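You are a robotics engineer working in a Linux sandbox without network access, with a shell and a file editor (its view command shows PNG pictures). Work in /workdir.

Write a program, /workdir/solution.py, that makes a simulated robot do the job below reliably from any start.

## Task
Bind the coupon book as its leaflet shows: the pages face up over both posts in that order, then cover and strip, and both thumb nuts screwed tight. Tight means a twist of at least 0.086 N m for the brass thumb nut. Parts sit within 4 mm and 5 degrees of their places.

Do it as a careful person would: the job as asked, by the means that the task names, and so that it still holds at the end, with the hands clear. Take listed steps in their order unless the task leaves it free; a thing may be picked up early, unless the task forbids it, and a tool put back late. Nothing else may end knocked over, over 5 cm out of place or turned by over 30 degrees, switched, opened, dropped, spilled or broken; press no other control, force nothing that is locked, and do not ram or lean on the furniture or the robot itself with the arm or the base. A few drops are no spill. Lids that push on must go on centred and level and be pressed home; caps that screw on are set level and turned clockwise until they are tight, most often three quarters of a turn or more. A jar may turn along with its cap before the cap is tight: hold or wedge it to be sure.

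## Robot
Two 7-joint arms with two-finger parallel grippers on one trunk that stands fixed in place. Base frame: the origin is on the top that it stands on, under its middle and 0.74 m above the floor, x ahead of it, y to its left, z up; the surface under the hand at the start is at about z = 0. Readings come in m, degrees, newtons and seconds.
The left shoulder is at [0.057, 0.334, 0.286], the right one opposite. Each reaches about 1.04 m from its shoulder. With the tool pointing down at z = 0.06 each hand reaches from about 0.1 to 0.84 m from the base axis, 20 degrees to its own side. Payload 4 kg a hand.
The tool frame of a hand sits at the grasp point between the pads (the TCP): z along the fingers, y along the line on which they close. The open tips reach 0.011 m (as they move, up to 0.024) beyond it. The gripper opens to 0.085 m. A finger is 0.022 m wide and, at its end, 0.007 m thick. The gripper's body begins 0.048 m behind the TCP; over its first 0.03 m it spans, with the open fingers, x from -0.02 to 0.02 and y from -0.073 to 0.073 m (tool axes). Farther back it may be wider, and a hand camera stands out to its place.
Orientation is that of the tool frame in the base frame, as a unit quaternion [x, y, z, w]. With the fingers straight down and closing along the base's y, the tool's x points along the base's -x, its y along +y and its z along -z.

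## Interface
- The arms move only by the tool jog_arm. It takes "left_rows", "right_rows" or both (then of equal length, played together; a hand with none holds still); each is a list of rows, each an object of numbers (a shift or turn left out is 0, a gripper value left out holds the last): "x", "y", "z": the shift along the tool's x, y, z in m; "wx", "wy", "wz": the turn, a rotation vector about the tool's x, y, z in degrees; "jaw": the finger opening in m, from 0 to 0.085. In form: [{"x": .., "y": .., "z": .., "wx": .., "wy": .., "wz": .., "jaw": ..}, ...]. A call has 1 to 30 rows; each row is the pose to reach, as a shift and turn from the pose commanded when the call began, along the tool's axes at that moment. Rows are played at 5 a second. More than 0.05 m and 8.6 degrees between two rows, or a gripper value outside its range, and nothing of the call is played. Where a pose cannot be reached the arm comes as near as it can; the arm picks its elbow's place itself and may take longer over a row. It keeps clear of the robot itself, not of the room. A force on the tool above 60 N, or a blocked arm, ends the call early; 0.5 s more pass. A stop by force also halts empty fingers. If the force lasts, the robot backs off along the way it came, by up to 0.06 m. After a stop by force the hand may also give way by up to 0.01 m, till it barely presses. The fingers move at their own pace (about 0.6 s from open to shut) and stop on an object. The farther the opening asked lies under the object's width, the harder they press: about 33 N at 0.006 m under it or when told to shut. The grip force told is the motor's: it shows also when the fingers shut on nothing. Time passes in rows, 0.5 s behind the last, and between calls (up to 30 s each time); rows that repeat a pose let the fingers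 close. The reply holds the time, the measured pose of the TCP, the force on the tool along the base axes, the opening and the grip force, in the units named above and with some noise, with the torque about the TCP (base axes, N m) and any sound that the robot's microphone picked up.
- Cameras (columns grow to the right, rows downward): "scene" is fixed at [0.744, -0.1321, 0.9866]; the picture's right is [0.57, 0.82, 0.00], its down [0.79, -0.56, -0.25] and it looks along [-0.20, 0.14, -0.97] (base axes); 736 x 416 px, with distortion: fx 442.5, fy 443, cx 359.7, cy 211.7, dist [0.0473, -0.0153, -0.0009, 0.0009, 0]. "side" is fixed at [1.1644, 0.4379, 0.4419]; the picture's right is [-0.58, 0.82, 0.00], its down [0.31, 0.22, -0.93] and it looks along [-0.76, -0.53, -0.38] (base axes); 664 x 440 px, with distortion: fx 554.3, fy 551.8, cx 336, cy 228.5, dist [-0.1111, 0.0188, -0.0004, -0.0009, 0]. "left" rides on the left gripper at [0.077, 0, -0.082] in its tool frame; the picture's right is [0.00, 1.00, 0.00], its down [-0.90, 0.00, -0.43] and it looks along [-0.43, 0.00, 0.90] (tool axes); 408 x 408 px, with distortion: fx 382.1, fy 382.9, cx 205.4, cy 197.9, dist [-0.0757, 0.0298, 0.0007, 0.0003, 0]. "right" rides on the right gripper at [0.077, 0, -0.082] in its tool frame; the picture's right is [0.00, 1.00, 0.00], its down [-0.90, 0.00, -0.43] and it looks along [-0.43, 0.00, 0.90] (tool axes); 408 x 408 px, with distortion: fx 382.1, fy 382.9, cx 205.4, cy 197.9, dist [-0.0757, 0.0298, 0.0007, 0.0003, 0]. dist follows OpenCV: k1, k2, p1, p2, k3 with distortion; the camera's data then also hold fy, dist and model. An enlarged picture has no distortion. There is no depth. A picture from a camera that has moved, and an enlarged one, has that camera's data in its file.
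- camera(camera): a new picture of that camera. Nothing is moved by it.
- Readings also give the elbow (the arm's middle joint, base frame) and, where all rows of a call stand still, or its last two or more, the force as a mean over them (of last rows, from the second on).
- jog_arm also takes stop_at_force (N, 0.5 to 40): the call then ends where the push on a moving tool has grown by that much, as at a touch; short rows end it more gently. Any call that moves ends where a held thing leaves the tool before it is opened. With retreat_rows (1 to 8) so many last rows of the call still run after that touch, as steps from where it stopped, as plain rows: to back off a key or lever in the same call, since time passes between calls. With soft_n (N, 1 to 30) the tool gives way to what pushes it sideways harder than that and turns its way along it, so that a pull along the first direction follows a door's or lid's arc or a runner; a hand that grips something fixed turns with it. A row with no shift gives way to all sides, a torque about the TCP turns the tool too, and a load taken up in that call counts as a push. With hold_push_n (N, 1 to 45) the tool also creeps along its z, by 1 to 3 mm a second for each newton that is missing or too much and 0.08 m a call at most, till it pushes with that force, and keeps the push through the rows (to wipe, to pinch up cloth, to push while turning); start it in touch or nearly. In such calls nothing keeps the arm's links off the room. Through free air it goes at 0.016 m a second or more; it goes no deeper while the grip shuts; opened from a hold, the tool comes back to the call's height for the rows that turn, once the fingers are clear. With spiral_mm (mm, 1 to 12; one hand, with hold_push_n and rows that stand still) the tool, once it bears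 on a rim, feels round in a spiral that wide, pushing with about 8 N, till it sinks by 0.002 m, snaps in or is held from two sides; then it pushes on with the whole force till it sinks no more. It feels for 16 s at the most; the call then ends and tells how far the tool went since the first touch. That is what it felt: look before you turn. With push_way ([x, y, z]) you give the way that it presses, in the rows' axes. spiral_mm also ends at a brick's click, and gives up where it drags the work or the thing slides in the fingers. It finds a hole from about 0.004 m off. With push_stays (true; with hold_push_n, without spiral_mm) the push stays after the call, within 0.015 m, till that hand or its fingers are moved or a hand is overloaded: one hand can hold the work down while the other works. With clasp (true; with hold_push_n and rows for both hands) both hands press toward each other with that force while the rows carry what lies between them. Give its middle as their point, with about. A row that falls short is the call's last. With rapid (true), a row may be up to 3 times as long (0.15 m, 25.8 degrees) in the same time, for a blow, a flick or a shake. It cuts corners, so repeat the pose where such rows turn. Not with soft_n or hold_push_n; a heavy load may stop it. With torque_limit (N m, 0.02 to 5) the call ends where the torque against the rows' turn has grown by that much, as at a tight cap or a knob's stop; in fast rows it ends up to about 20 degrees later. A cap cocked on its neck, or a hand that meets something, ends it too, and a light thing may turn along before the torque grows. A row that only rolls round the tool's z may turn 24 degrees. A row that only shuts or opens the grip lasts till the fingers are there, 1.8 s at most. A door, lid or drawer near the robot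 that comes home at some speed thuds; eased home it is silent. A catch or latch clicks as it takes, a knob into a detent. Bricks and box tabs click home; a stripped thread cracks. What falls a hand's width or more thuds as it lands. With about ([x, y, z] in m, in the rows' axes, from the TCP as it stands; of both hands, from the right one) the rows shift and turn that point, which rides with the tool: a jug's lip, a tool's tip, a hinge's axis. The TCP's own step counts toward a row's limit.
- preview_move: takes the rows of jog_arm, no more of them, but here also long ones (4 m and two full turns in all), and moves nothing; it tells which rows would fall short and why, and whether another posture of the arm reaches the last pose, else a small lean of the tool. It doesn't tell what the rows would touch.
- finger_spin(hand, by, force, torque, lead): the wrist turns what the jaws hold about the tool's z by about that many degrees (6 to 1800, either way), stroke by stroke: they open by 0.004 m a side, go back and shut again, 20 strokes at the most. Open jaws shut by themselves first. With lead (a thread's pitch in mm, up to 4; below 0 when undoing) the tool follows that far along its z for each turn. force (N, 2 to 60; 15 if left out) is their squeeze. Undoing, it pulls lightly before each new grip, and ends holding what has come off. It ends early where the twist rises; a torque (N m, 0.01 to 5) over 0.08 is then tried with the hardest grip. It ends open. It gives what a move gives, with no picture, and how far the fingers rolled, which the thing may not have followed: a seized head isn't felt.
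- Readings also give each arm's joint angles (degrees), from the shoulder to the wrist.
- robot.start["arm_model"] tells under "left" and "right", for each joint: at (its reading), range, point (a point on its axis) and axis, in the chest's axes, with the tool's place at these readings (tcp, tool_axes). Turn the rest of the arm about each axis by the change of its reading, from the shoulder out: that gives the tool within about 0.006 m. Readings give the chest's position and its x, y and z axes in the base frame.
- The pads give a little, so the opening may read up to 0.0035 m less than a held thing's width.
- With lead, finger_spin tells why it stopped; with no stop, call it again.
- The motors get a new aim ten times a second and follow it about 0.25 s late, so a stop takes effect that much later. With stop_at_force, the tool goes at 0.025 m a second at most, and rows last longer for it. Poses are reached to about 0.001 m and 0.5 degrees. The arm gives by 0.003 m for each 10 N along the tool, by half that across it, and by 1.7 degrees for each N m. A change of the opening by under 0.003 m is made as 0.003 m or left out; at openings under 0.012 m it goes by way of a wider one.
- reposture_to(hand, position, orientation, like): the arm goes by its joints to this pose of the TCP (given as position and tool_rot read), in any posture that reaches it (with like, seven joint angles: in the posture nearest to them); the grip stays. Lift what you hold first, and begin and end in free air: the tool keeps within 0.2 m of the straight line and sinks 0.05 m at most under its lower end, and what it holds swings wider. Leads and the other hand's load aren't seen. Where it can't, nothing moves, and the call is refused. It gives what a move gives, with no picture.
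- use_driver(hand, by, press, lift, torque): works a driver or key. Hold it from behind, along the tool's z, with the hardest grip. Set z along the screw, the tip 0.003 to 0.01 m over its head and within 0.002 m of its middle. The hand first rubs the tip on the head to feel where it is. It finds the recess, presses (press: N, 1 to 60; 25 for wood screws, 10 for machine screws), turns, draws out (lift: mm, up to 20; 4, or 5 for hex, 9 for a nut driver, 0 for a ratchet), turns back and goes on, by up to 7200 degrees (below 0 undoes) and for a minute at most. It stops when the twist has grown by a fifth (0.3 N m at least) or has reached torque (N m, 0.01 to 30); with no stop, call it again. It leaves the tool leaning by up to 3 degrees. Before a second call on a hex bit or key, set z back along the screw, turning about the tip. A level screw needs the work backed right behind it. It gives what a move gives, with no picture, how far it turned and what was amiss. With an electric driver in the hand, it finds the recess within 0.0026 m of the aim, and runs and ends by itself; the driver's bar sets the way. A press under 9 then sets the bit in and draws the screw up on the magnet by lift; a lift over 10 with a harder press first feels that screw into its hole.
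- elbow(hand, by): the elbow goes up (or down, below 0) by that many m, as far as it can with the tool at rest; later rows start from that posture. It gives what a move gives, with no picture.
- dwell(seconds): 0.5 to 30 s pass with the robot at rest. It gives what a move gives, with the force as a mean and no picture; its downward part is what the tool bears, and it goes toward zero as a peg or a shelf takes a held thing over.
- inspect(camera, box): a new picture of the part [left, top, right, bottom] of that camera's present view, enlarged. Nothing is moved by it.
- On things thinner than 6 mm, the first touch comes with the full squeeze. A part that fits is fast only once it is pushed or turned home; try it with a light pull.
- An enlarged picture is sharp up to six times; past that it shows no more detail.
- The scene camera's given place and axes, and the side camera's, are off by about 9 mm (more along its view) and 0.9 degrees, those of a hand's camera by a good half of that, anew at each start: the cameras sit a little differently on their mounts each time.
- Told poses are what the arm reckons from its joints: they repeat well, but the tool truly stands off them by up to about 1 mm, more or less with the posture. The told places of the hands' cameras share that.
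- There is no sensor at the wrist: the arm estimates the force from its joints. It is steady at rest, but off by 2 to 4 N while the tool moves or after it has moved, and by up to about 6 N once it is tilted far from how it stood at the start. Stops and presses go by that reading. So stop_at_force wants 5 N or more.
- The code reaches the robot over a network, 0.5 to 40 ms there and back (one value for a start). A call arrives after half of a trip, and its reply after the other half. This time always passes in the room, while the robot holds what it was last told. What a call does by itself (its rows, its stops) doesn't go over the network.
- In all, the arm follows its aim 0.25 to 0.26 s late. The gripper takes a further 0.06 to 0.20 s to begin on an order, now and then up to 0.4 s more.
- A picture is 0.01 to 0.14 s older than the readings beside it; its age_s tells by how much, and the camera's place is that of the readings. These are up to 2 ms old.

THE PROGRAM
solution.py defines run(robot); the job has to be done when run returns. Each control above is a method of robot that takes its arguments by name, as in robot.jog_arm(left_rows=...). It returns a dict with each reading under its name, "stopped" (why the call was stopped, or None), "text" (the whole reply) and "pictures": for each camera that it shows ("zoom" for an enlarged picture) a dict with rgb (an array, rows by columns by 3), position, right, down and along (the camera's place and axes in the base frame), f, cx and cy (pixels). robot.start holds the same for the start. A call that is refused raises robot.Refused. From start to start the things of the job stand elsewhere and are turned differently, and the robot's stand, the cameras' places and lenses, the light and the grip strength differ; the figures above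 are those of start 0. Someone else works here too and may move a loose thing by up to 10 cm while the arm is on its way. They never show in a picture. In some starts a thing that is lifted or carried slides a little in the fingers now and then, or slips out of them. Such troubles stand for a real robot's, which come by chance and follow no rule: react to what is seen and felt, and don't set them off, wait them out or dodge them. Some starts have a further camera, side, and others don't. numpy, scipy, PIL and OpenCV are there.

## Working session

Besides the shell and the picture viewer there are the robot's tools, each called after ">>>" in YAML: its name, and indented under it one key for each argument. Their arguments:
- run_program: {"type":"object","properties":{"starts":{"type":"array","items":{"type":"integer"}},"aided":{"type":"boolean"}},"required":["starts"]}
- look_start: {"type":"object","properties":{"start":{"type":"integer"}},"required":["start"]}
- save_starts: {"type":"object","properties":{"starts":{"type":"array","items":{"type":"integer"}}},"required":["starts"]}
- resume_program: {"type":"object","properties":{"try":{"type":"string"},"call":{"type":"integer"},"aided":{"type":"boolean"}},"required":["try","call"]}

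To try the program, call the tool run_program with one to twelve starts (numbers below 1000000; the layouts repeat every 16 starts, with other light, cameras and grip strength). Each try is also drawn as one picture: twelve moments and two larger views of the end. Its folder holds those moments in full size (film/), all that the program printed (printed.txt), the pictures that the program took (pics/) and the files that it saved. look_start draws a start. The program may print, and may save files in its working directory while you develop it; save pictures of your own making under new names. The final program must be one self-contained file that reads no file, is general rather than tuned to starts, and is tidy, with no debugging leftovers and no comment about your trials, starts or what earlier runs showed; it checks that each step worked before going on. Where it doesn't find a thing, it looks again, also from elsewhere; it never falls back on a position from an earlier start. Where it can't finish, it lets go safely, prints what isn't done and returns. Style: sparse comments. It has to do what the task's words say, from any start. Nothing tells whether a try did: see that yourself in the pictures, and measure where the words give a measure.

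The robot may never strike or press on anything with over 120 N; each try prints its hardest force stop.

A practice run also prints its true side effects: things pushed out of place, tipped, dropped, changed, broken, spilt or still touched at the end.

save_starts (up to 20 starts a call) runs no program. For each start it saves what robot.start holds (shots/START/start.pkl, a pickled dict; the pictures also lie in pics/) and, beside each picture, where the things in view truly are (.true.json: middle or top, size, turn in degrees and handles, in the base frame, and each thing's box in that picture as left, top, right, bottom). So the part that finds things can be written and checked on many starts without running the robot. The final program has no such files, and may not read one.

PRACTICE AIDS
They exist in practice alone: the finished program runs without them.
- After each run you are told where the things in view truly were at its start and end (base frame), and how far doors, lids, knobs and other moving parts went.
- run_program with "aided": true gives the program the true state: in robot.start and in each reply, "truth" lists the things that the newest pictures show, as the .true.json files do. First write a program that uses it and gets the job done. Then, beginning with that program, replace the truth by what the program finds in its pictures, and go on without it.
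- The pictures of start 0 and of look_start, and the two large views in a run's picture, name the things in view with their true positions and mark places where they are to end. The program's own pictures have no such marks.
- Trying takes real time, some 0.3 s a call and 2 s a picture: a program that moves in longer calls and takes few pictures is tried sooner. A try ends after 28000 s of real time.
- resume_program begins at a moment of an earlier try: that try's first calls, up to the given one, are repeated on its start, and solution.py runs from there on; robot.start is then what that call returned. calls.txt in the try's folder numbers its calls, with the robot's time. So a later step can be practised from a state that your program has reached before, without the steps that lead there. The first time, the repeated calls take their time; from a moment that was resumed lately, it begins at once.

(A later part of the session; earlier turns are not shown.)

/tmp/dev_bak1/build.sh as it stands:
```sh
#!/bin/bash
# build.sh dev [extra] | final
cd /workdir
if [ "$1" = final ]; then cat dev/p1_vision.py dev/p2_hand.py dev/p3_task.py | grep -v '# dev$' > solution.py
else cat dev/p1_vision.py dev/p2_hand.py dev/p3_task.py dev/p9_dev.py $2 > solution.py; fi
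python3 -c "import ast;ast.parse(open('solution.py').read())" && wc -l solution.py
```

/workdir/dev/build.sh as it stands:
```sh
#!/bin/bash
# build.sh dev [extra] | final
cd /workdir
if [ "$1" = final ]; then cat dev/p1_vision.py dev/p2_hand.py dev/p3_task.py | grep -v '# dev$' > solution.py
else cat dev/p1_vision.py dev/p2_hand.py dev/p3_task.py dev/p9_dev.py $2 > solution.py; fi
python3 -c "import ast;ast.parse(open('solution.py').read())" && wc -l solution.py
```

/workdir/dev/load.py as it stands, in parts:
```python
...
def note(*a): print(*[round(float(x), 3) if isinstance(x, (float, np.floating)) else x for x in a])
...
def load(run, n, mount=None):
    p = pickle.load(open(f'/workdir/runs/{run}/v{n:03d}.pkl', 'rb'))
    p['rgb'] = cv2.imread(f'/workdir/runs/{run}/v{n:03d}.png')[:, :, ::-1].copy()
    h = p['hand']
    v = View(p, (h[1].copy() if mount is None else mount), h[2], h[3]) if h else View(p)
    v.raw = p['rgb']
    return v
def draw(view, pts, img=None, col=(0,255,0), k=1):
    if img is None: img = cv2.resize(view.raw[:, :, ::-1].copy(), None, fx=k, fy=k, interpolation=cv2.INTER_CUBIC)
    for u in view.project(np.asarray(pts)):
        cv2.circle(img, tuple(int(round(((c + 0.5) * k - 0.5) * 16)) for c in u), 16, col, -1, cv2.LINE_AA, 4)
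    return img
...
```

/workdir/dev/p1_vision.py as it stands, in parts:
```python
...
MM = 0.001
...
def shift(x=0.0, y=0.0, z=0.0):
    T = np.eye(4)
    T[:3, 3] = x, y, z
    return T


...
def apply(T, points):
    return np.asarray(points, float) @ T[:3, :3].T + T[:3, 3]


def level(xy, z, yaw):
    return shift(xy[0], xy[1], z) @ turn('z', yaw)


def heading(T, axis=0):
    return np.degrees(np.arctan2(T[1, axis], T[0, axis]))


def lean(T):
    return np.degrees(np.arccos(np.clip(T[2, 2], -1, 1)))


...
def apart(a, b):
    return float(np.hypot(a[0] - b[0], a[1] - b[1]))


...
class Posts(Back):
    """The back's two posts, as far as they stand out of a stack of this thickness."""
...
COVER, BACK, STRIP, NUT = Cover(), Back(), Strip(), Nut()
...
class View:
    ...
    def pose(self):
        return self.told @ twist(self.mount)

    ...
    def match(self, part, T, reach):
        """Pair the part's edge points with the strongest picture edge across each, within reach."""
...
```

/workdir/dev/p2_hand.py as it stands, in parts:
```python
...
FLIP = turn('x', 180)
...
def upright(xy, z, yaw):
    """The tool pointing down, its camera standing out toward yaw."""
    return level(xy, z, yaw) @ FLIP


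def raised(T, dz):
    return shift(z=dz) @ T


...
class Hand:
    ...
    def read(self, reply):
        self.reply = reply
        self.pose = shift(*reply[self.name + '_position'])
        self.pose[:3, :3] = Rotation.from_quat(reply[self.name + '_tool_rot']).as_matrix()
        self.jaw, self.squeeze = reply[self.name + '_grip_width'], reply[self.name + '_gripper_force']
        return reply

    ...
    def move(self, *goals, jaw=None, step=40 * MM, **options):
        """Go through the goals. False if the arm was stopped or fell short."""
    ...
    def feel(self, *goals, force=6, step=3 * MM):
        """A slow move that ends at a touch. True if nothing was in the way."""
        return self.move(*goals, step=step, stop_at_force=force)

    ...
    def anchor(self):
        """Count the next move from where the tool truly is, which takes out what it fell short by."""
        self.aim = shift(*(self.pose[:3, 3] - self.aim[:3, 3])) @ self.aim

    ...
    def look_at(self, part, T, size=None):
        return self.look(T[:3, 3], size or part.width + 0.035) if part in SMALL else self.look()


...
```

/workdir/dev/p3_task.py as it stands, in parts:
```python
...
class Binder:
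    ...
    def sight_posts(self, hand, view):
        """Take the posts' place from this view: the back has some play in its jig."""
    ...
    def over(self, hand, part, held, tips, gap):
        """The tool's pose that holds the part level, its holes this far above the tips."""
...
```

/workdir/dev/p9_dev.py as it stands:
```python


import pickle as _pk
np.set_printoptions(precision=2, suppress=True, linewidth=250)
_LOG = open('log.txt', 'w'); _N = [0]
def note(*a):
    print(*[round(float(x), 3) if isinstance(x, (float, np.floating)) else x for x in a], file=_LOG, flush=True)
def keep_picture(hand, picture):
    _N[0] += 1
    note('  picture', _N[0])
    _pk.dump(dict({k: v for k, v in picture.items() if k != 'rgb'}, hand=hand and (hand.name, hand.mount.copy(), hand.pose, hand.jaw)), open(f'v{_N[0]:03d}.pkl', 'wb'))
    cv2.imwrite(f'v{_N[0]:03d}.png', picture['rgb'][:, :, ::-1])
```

```bash
cd /workdir && awk '$2>765 && $2<773' runs/013_start3/calls.txt; cat > dev/x_resume.py <<'E'

def resumed(robot, right=None, left=None, stack=12):
    """right, left: (mount mm, mount deg, book mm, heading)"""
    if any(c not in robot.start.get('pictures', {}) for c in ('left', 'right', 'scene')):
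        robot.start['pictures'] = {c: robot.camera(camera=c)['pictures'][c] for c in ('left', 'right', 'scene')}
    b = Binder(robot)
    for h, cal in zip(b.hands[::-1], (right, left)):
        h.parked = apart(h.pose[:2, 3], h.rest[:2, 3]) < 0.01
        h.aim = upright(h.pose[:2, 3], h.pose[2, 3], heading(h.pose)) if lean(h.pose @ FLIP) < 1 else h.pose
        if cal:
            h.mount[:] = np.r_[np.array(cal[0]) * MM, np.radians(cal[1])]
            b.book = h.book = level(np.array(cal[2]) * MM, 10.5 * MM, cal[3])
    b.stack = stack * MM
    return b

CAL = {
 '013_3': (([-1.2, 5.16, 7.23], [0.29, 0.16, -0.17], [440.05, 100.0], -179.625), ([3.31, 0.74, -4.73], [0.41, -0.16, -0.74], [439.86, 100.03], -179.79)),
 '013_15': (([-3.83, 3.15, -4.47], [-0.32, -0.04, 0.32], [440.15, 99.9], -179.779), ([-0.47, 2.42, -6.09], [-0.27, -0.13, 0.22], [440.51, 100.07], 179.93)),
}
E
cat > dev/x1.py <<'E'

def run(robot):
    b = resumed(robot, *CAL['013_3'], stack=37); h = b.hands[0]
    held = shift(0.35 * MM, 0, 22.79 * MM) @ FLIP
    view = h.look_at(NUT, shift(*apply(h.book, Posts().tips).mean(0)), 0.08)
    tips = b.sight_posts(h, view)[[1]]
    touch = b.over(h, NUT, held, tips, 0)
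    def rep(tag, r):
        note(tag, (h.pose - touch)[:3, 3] * 1000, [l[:400] for l in r['text'].split('\n') if not l.startswith(('left_j', 'left_e', 'left_t', 'left_m', 'right_', 'chest', 'truth'))], [k for k in r if not k.startswith(('left', 'right'))])
    for dx, dy in ((0, 0), (1, 0), (-1.5, 0), (0, 1.5), (2, 0), (-2.5, 0), (0, -2.5), (3.5, 0), (-3, 3), (7, 0)):
        goal = shift(dx * MM, dy * MM) @ touch
        h.move(raised(goal, 10 * MM), step=8 * MM)
        for gap in (8, 5, 2.5):
            h.anchor(); h.move(raised(goal, gap * MM), step=5 * MM)
        h.anchor()
        h.feel(raised(goal, 0.7 * MM), raised(goal, -7 * MM), force=7, step=1.5 * MM)
        note('OFFSET', dx, dy, (h.pose - touch)[:3, 3] * 1000)
        r = h.read(robot.jog_arm(left_rows=[{}] * 3, hold_push_n=8, spiral_mm=5)); h.aim = shift(*(h.pose - touch)[:3, 3]) @ touch
        rep('spiral', r)
        h.move(raised(h.aim, 10 * MM), step=8 * MM)
E
dev/build.sh dev "dev/x_resume.py dev/x1.py"
```

```text
381 765.1 s jog_arm
382 766.7 s jog_arm
383 770.8 s jog_arm
384 771.9 s dwell
385 771.9 s inspect
386 772.8 s jog_arm
1330 solution.py
```

>>> resume_program:
  try: "013_start3"
  call: 385

```text
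start 3: the program ran to its end; ended at 876 s after 76 calls; force stops 0; side effects: none; picture: runs/014_start3/film.png
truly, at the start (base frame, m): purple coupon page middle [0.389, 0.225, 0.019], turned 88.0 degrees; blue coupon page middle [0.555, -0.12, 0.019], turned 93.0 degrees; teal coupon page middle [0.556, 0.32, 0.019], turned 92.0 degrees; green coupon page middle [0.388, -0.025, 0.019], turned 87.0 degrees; yellow coupon page middle [0.556, 0.225, 0.019], turned 87.0 degrees; orange coupon page middle [0.388, -0.12, 0.019], turned 92.0 degrees; red coupon page middle [0.389, 0.32, 0.019], turned 93.0 degrees; cream heart cover middle [0.552, -0.025, 0.02], turned 92.0 degrees; walnut binding strip middle [0.583, 0.083, 0.013], turned 164.0 degrees; brass thumb nut middle [0.623, 0.035, 0.015], turned 10.0 degrees; brass thumb nut middle [0.557, 0.165, 0.015], turned 35.0 degrees; coupon book leaflet middle [0.174, 0.023, 0.133], turned 96.0 degrees; coupon book back middle [0.44, 0.1, 0.027], turned 90.0 degrees; coupon book board middle [0.47, 0.1, 0.009], turned 90.0 degrees
truly, at the end (base frame, m): purple coupon page middle [0.446, 0.106, 0.013], turned 91.0 degrees; blue coupon page middle [0.446, 0.106, 0.015], turned 91.0 degrees; teal coupon page middle [0.446, 0.106, 0.017], turned 91.0 degrees; green coupon page middle [0.446, 0.106, 0.019], turned 91.0 degrees; yellow coupon page middle [0.446, 0.106, 0.021], turned 91.0 degrees; orange coupon page middle [0.446, 0.106, 0.022], turned 91.0 degrees; red coupon page middle [0.446, 0.106, 0.024], turned 91.0 degrees; cream heart cover middle [0.442, 0.106, 0.027], turned 91.0 degrees; walnut binding strip middle [0.584, 0.088, 0.013], turned 164.0 degrees; brass thumb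 nut middle [0.624, 0.04, 0.015], turned 10.0 degrees; brass thumb nut middle [0.391, 0.116, 0.036], turned 1.0 degrees; coupon book back middle [0.442, 0.105, 0.027], turned 90.0 degrees; coupon book board middle [0.471, 0.105, 0.009], turned 90.0 degrees; coupon book leaflet middle [0.174, 0.023, 0.133], turned 96.0 degrees
```

```bash
cd /workdir && cut -c1-420 runs/014_start3/log.txt | grep -v "^  move" | head -40; head -5 runs/014_start3/calls.txt; ls runs/014_start3 runs/014_start3/film
```

```text
  picture 1
posts None 0.45 (0, -1.5)
OFFSET 0 0 [ 0.32  0.49 -7.39]
spiral [ -0.78   3.69 -21.69] ['time_s: 645.8', 'left_position: [0.3795, 0.0845, 0.0521]', 'left_force: [3.3, 0.4, 9.0]', 'left_grip_width: 0.0108', 'left_gripper_force: 0.1', "left joints allow a turn about the tool's z of: [280.0, -130.0]", 'the left tool went since the first touch: [-0.0011, 0.0029, -0.0001]'] ['stopped', 'text', 'time_s', 'the left tool went since the first touch', 'chest position', 'chest axes',
OFFSET 1 0 [ 1.62 -0.11 -6.69]
spiral [  3.02   4.39 -21.49] ['time_s: 672.6', 'left_position: [0.3833, 0.0852, 0.0523]', 'left_force: [1.1, -0.6, 6.5]', 'left_grip_width: 0.0104', 'left_gripper_force: 0.0', "left joints allow a turn about the tool's z of: [280.0, -130.0]", 'the left tool went since the first touch: [0.0008, 0.0048, -0.0001]'] ['stopped', 'text', 'time_s', 'the left tool went since the first touch', 'chest position', 'chest axes',
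OFFSET -1.5 0 [-1.58  0.39 -7.09]
spiral [ -0.58   4.29 -21.59] ['time_s: 699.4', 'left_position: [0.3797, 0.0851, 0.0522]', 'left_force: [-1.8, -2.3, 7.6]', 'left_grip_width: 0.0108', 'left_gripper_force: 0.0', "left joints allow a turn about the tool's z of: [280.0, -130.0]", 'the left tool went since the first touch: [0.001, 0.0046, 0.0]'] ['stopped', 'text', 'time_s', 'the left tool went since the first touch', 'chest position', 'chest axes', 'pi
OFFSET 0 1.5 [-0.98  1.19 -7.69]
spiral [ -1.38  -2.31 -21.59] ['time_s: 726.5', 'left_position: [0.3789, 0.0785, 0.0522]', 'left_force: [4.7, 0.5, 6.9]', 'left_grip_width: 0.0108', 'left_gripper_force: 0.4', "left joints allow a turn about the tool's z of: [280.0, -130.0]", 'the left tool went since the first touch: [-0.0012, -0.0036, 0.0]'] ['stopped', 'text', 'time_s', 'the left tool went since the first touch', 'chest position', 'chest axes', 'p
OFFSET 2 0 [ 2.02  0.19 -6.99]
spiral [  0.62  -7.11 -21.39] ['time_s: 753.3', 'left_position: [0.3809, 0.0737, 0.0524]', 'left_force: [5.5, 4.1, 8.0]', 'left_grip_width: 0.012', 'left_gripper_force: 2.4', "left joints allow a turn about the tool's z of: [280.0, -130.0]", 'the left tool went since the first touch: [-0.0014, -0.0064, -0.0001]'] ['stopped', 'text', 'time_s', 'the left tool went since the first touch', 'chest position', 'chest axes',
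OFFSET -2.5 0 [-2.38 -0.51 -7.19]
spiral [ -0.58  -1.21 -21.39] ['time_s: 767.3', 'left_position: [0.3797, 0.0796, 0.0524]', 'left_force: [0.6, -0.5, 1.9]', 'left_grip_width: 0.0108', 'left_gripper_force: 0.0', "left joints allow a turn about the tool's z of: [280.0, -130.0]", 'the left tool went since the first touch: [0.0019, 0.0003, -0.0081]', 'stopped in row 3 (left hand): it sank and bears again, or is held from two sides; the commanded pose is 
OFFSET 0 -2.5 [-0.08 -1.71 -6.59]
spiral [  0.12  -7.11 -21.59] ['time_s: 794.1', 'left_position: [0.3804, 0.0737, 0.0522]', 'left_force: [-1.0, 2.8, 10.8]', 'left_grip_width: 0.0108', 'left_gripper_force: 0.6', "left joints allow a turn about the tool's z of: [280.0, -130.0]", 'the left tool went since the first touch: [0.0002, -0.0053, -0.0001]'] ['stopped', 'text', 'time_s', 'the left tool went since the first touch', 'chest position', 'chest axes
OFFSET 3.5 0 [ 3.02 -0.21 -6.59]
spiral [  1.82   4.59 -21.59] ['time_s: 821.1', 'left_position: [0.3821, 0.0854, 0.0522]', 'left_force: [0.9, 0.5, 8.8]', 'left_grip_width: 0.0108', 'left_gripper_force: 0.0', "left joints allow a turn about the tool's z of: [280.0, -130.0]", 'the left tool went since the first touch: [-0.0014, 0.0044, -0.0001]'] ['stopped', 'text', 'time_s', 'the left tool went since the first touch', 'chest position', 'chest axes',
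OFFSET -3 3 [-2.08  3.29 -6.59]
spiral [  0.62   8.99 -21.39] ['time_s: 848.0', 'left_position: [0.3809, 0.0898, 0.0524]', 'left_force: [-1.1, -3.1, 8.8]', 'left_grip_width: 0.0108', 'left_gripper_force: 0.3', "left joints allow a turn about the tool's z of: [280.0, -130.0]", 'the left tool went since the first touch: [0.0027, 0.006, 0.0]'] ['stopped', 'text', 'time_s', 'the left tool went since the first touch', 'chest position', 'chest axes', 'pi
OFFSET 7 0 [ 7.32 -0.21 -4.79]
spiral [12.32 -4.61 -4.79] ['time_s: 874.1', 'left_position: [0.3926, 0.0762, 0.069]', 'left_force: [1.8, -0.7, 7.7]', 'left_grip_width: 0.0108', 'left_gripper_force: 0.0', "left joints allow a turn about the tool's z of: [280.0, -130.0]", 'the left tool went since the first touch: [0.0052, -0.0042, 0.0003]'] ['stopped', 'text', 'time_s', 'the left tool went since the first touch', 'chest position', 'chest axes', 'pi
1 2.0 s jog_arm
2 18.6 s reposture_to
3 20.3 s jog_arm
4 22.1 s jog_arm
5 35.2 s reposture_to
runs/014_start3:
calls.txt
film
film.png
log.txt
pics
printed.txt
solution.py
v001.pkl
v001.png

runs/014_start3/film:
00_0s.png
01_52s.png
02_93s.png
03_122s.png
04_160s.png
05_227s.png
06_285s.png
07_397s.png
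08_492s.png
09_607s.png
10_821s.png
11_876s.png
```

View /workdir/runs/014_start3/film.png

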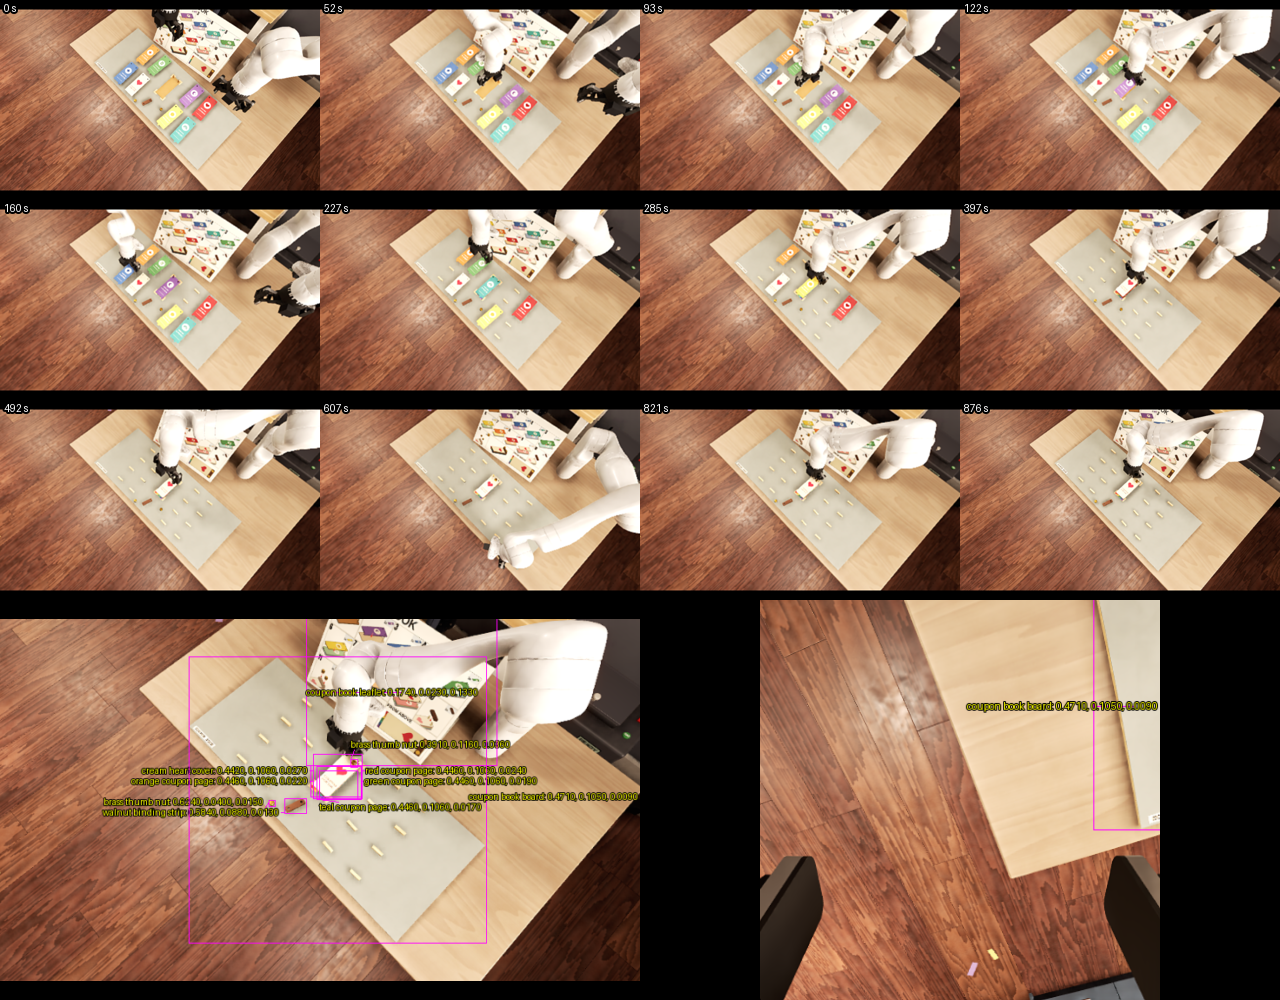

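```bash
cd /workdir && grep -h "^posts" runs/013_start0/log.txt runs/013_start3/log.txt runs/013_start15/log.txt | cut -c1-100; grep -h "^held [^ns]" runs/013_start*/log.txt | sed 's/array//g; s/  */ /g' | cut -c1-150 | head -40
```

```text
posts None 0.45 (0, -1.5)
posts [ 0.31 -0.25  0.52  0.24 -0.25  0.48] 0.579 (0, -1.5)
posts [ 0.3  -0.42  0.86  0.26 -0.42  0.83] 0.543 (0, -1.5)
posts [ 0.27 -0.09  0.42 -0.09 -0.09  0.37] 0.548 (0, -1.5)
posts [-0.1  -0.35  0.47 -0.1  -0.35  0.45] 0.5 (0, -1.5)
posts [ 0.2  -0.82 -0.1   0.09 -0.82 -0.08] 0.508 (0, -1.5)
posts [ 0.42 -0.51  0.48  0.49 -0.51  0.48] 0.496 (0, -1.5)
posts [ 0.59 -0.85  0.48  0.54 -0.85  0.42] 0.512 (0, -1.5)
posts [ 0.27 -0.94 -0.46  0.22 -0.94 -0.46] 0.723 (0, -1.5)
posts [ 0.1  -1.08  0.24  0.09 -1.08  0.26] 0.742 (0, 0)
posts [-0.61 -0.14 -0.16 -0.42 -0.14 -0.15] 0.518 (0, -1.5)
posts None 0.45 (0, -1.5)
posts [-0.06 -0.14  0.26 -0.41 -0.15  0.22] 0.613 (0, -1.5)
posts [0.31 0.04 0.7  0.11 0.04 0.72] 0.514 (0, -1.5)
posts None 0.45 (0, -1.5)
posts None 0.45 (0, -1.5)
posts [-0.04 -0.41  0.61 -0.07 -0.41  0.58] 0.69 (0, -1.5)
posts [ 0.62 -0.81 -0.26  0.37 -0.82 -0.25] 0.491 (0, -1.5)
posts None 0.45 (0, -1.5)
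posts [ 0.16 -0.27 -0.02  0.08 -0.27 -0.02] 0.609 (0, -1.5)
posts [ 0.84 -0.43 -0.07  0.86 -0.43 -0.1 ] 0.647 (0, -1.5)
posts [ 0.34 -0.25  0.75  0.35 -0.25  0.78] 0.712 (0, -1.5)
posts [ 0.46 -0.36  0.54  0.49 -0.36  0.56] 0.737 (0, 0)
posts [-0.34 -0.97  0.84 -0.37 -0.97  0.81] 0.539 (0, -1.5)
posts [-0.43 -1.15  0.75 -0.28 -1.15  0.72] 0.58 (0, -1.5)
posts [-0.12 -0.99  0.93 -0.27 -0.99  0.93] 0.523 (0, -1.5)
posts [-0.46 -0.94  0.65 -0.42 -0.94  0.62] 0.553 (0, -1.5)
posts [-0.01  0.24  0.   -0.03  0.24 -0.07] 0.527 (0, -1.5)
posts [ 0.2  -0.54  0.04 -0.08 -0.55  0.04] 0.53 (0, -1.5)
posts [-0.3   0.63 -0.03 -0.32  0.63 -0.07] 0.646 (0, -1.5)
posts [-0.13  0.53  0.14 -0.16  0.53  0.08] 0.584 (0, -1.5)
posts [-0.31  0.22  0.1  -0.34  0.22  0.14] 0.633 (0, -1.5)
posts [-0.48 -0.12 -0.34 -0.79 -0.13 -0.33] 0.466 (0, -1.5)
posts [-0.51  0.4  -0.3  -0.42  0.4  -0.29] 0.504 (0, -1.5)
posts [-0.6   0.03  0.11 -0.53  0.03  0.13] 0.501 (0, -1.5)
held purple page (([-40.94, 0.22, 13.77]), ([-0.08, -0.04, 0.01])) 0.872 (0, 0, 0) was [-40.51 0. 13.25]
held purple page (([-40.75, 0.06, 13.56]), ([-0.03, 0.14, 0.02])) 0.754 (0, 0, 0) was [-40.94 0.22 13.77]
held blue page (([-45.34, 0.43, 13.4 ]), ([ 1.47, -0.03, -0.7 ])) 0.837 (0, 0, 0) was [-45.1 0. 13.58]
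held blue page (([-45.42, 0.4 , 13.49]), ([ 1.41, 0.03, -0.74])) 0.783 (0, 0, 0) was [-45.34 0.43 13.4 ]
held teal page (([-45.92, 0.25, 13.3 ]), ([ 0.93, -0.16, -0.3 ])) 0.839 (0, 0, 0) was [-45.65 0. 13.31]
held teal page (([-45.85, -0.09, 15.44]), ([ 0.59, 2.22, -0.2 ])) 0.719 (0, 0, 0) was [-45.92 0.25 13.3 ]
held green page (([-40.52, -0.21, 13.43]), ([-0.68, 0.08, 0.19])) 0.881 (0, 0, 0) was [-39.91 0. 13.08]
held green page (([-40.56, -0.1 , 13.55]), ([-0.67, 0.22, 0.33])) 0.778 (0, 0, 0) was [-40.52 -0.21 13.43]
held yellow page (([-46.3 , 0.32, 13.59]), ([ 0.15, -0.2 , -0.05])) 0.894 (0, 0, 0) was [-45.95 0. 13.88]
held yellow page (([-46.17, 0.1 , 13.56]), ([-0.4 , -0.05, -0.02])) 0.884 (0, 0, 0) was [-46.3 0.32 13.59]
held orange page (([-40.26, -0.02, 13.65]), ([ 0.19, 0.04, -0.2 ])) 0.904 (0, 0, 0) was [-40.4 0. 13.97]
held orange page (([-40.61, -0.06, 13.49]), ([ 0.02, 0.24, -0.06])) 0.865 (0, 0, 0) was [-40.26 -0.02 13.65]
held red page (([-39.49, 0.08, 22.86]), ([ 0.39, 8.12, -0.03])) 0.926 (0, 3, 0) was [-39.39 0. 13.93]
held red page (([-39.37, 0.15, 22.71]), ([0.6 , 8.03, 0.04])) 0.939 (0, 0, 0) was [-39.49 0.08 22.86]
held red page (([-39.59, -0.15, 23.33]), ([ 0.12, 8.26, -0.01])) 0.834 (0, 0, 0) was [-39.37 0.15 22.71]
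held cover (([-46.18, -0.49, 13.65]), ([-0.15, -0.07, 0.32])) 0.937 (0, 0, 0) was [-46.11 0. 14.19]
held cover (([-46.33, -0.33, 13.86]), ([-0.32, -0.17, 0.29])) 0.946 (0, 0, 0) was [-46.18 -0.49 13.65]
held purple page (([-40.67, -0.4 , 12.89]), ([-0.69, 0.22, 0.39])) 0.809 (0, 0, 0) was [-40.49 0. 13.71]
held purple page (([-40.88, -0.44, 13.11]), ([-0.37, 0.35, 0.38])) 0.817 (0, 0, 0) was [-40.67 -0.4 12.89]
held blue page (([-45.7 , -0.04, 13.59]), ([-1.27, 0.14, 0.49])) 0.856 (0, 0, 0) was [-45.96 0. 13.38]
held blue page (([-45.71, -0.02, 13.8 ]), ([-1.01, 0.45, 0.53])) 0.804 (0, 0, 0) was [-45.7 -0.04 13.59]
held teal page (([-45.77, -0.39, 13.52]), ([-1.06, 0.55, 0.42])) 0.83 (0, 0, 0) was [-45.57 0. 13.9 ]
held teal page (([-45.89, -0.31, 13.37]), ([-0.26, 0.91, 0.56])) 0.805 (0, 0, 0) was [-45.77 -0.39 13.52]
held green page (([-40.06, 0.08, 13.21]), ([ 0.76, -0.01, -0.01])) 0.844 (0, 0, 0) was [-40.26 0. 13.66]
held green page (([-40.26, 0.06, 13.35]), ([ 0.71, 0.09, -0.11])) 0.785 (0, 0, 0) was [-40.06 0.08 13.21]
held yellow page (([-45.99, -0.16, 12.67]), ([-0.12, 0.16, 0.27])) 0.893 (0, 0, 0) was [-45.6 0. 13.48]
held yellow page (([-45.6 , -0.32, 12.61]), ([-1.07, -0.17, 0.27])) 0.84 (0, 0, 0) was [-45.99 -0.16 12.67]
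held orange page (([-39.89, -0.12, 12.89]), ([-1.47, 0.17, 0.56])) 0.897 (0, 0, 0) was [-39.37 0. 13.56]
held orange page (([-39.83, -0.22, 14.31]), ([-1.36, 2.3 , 0.39])) 0.873 (0, 0, 0) was [-39.89 -0.12 12.89]
held red page (([-39.92, 0.04, 13.26]), ([ 0.37, 0. , -0.1 ])) 0.867 (0, 0, 0) was [-40.24 0. 13.37]
held red page (([-40.69, -0.18, 14.55]), ([0.47, 1.62, 0.01])) 0.836 (0, 0, 0) was [-39.92 0.04 13.26]
held cover (([-45.74, -0.01, 13.53]), ([-0.02, -0.28, 0.26])) 0.895 (0, 0, 0) was [-45.77 0. 14.07]
held cover (([-45.17, -0.44, 13.48]), ([ 0.02, -0.16, 0.32])) 0.93 (0, 0, 0) was [-45.74 -0.01 13.53]
held purple page (([-40.01, 0.25, 14.43]), ([-0.28, -0.22, 0.27])) 0.797 (0, 0, 0) was [-40.31 0. 13.73]
held purple page (([-39.94, -0.03, 14.64]), ([0.13, 0.42, 0.29])) 0.749 (0, 0, 0) was [-40.01 0.25 14.43]
held blue page (([-45.62, 0.26, 12.94]), ([-0.67, -0.04, -0.12])) 0.823 (0, 0, 0) was [-45.6 0. 13.18]
held blue page (([-45.68, 0.42, 12.87]), ([-1.11, 0.68, -0.32])) 0.836 (0, 0, 0) was [-45.62 0.26 12.94]
held teal page (([-45.26, -0.21, 14.21]), ([-1.17, -0.27, 0.34])) 0.805 (0, 0, 0) was [-45.42 0. 13.74]
held teal page (([-44.89, -0.3 , 14.27]), ([-1.51, 0.33, 0.48])) 0.726 (0, 0, 0) was [-45.26 -0.21 14.21]
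held green page (([-39.95, -0.07, 13.55]), ([-1.34, -0.24, 0.2 ])) 0.84 (0, 0, 0) was [-39.97 0. 13.42]
```

```bash
cd /workdir && cat > /tmp/t.py <<'E'
exec(open('/workdir/dev/load.py').read())
import re
ims=[]
for run in ('013_start0','013_start3','013_start15'):
    L=open(f'/workdir/runs/{run}/log.txt').read().split('\n'); n=0; books={}; k=0
    for l in L:
        m=re.match(r'  picture (\d+)',l)
        if m: n=int(m.group(1))
        if l.startswith('mount'):
            nums=[float(x) for x in re.findall(r'-?\d+\.\d*',l)]; books[l.split()[1]]=level(np.array(nums[6:8])*MM,10.5*MM,nums[9])
        if l.startswith('posts'):
            k+=1
            if k in (1,4,8,9,11):
                v=load(run,n); hand=pickle.load(open(f'/workdir/runs/{run}/v{n:03d}.pkl','rb'))['hand'][0]
                tips=apply(books[hand],Posts().tips)
                ims.append(cv2.resize(draw(v,tips),(380,380)))
while len(ims)%4: ims.append(ims[0]*0)
cv2.imwrite('/tmp/a.png',np.vstack([np.hstack(ims[i:i+4]) for i in range(0,len(ims),4)]))
E
python3 /tmp/t.py
```

```text
(no output)
```

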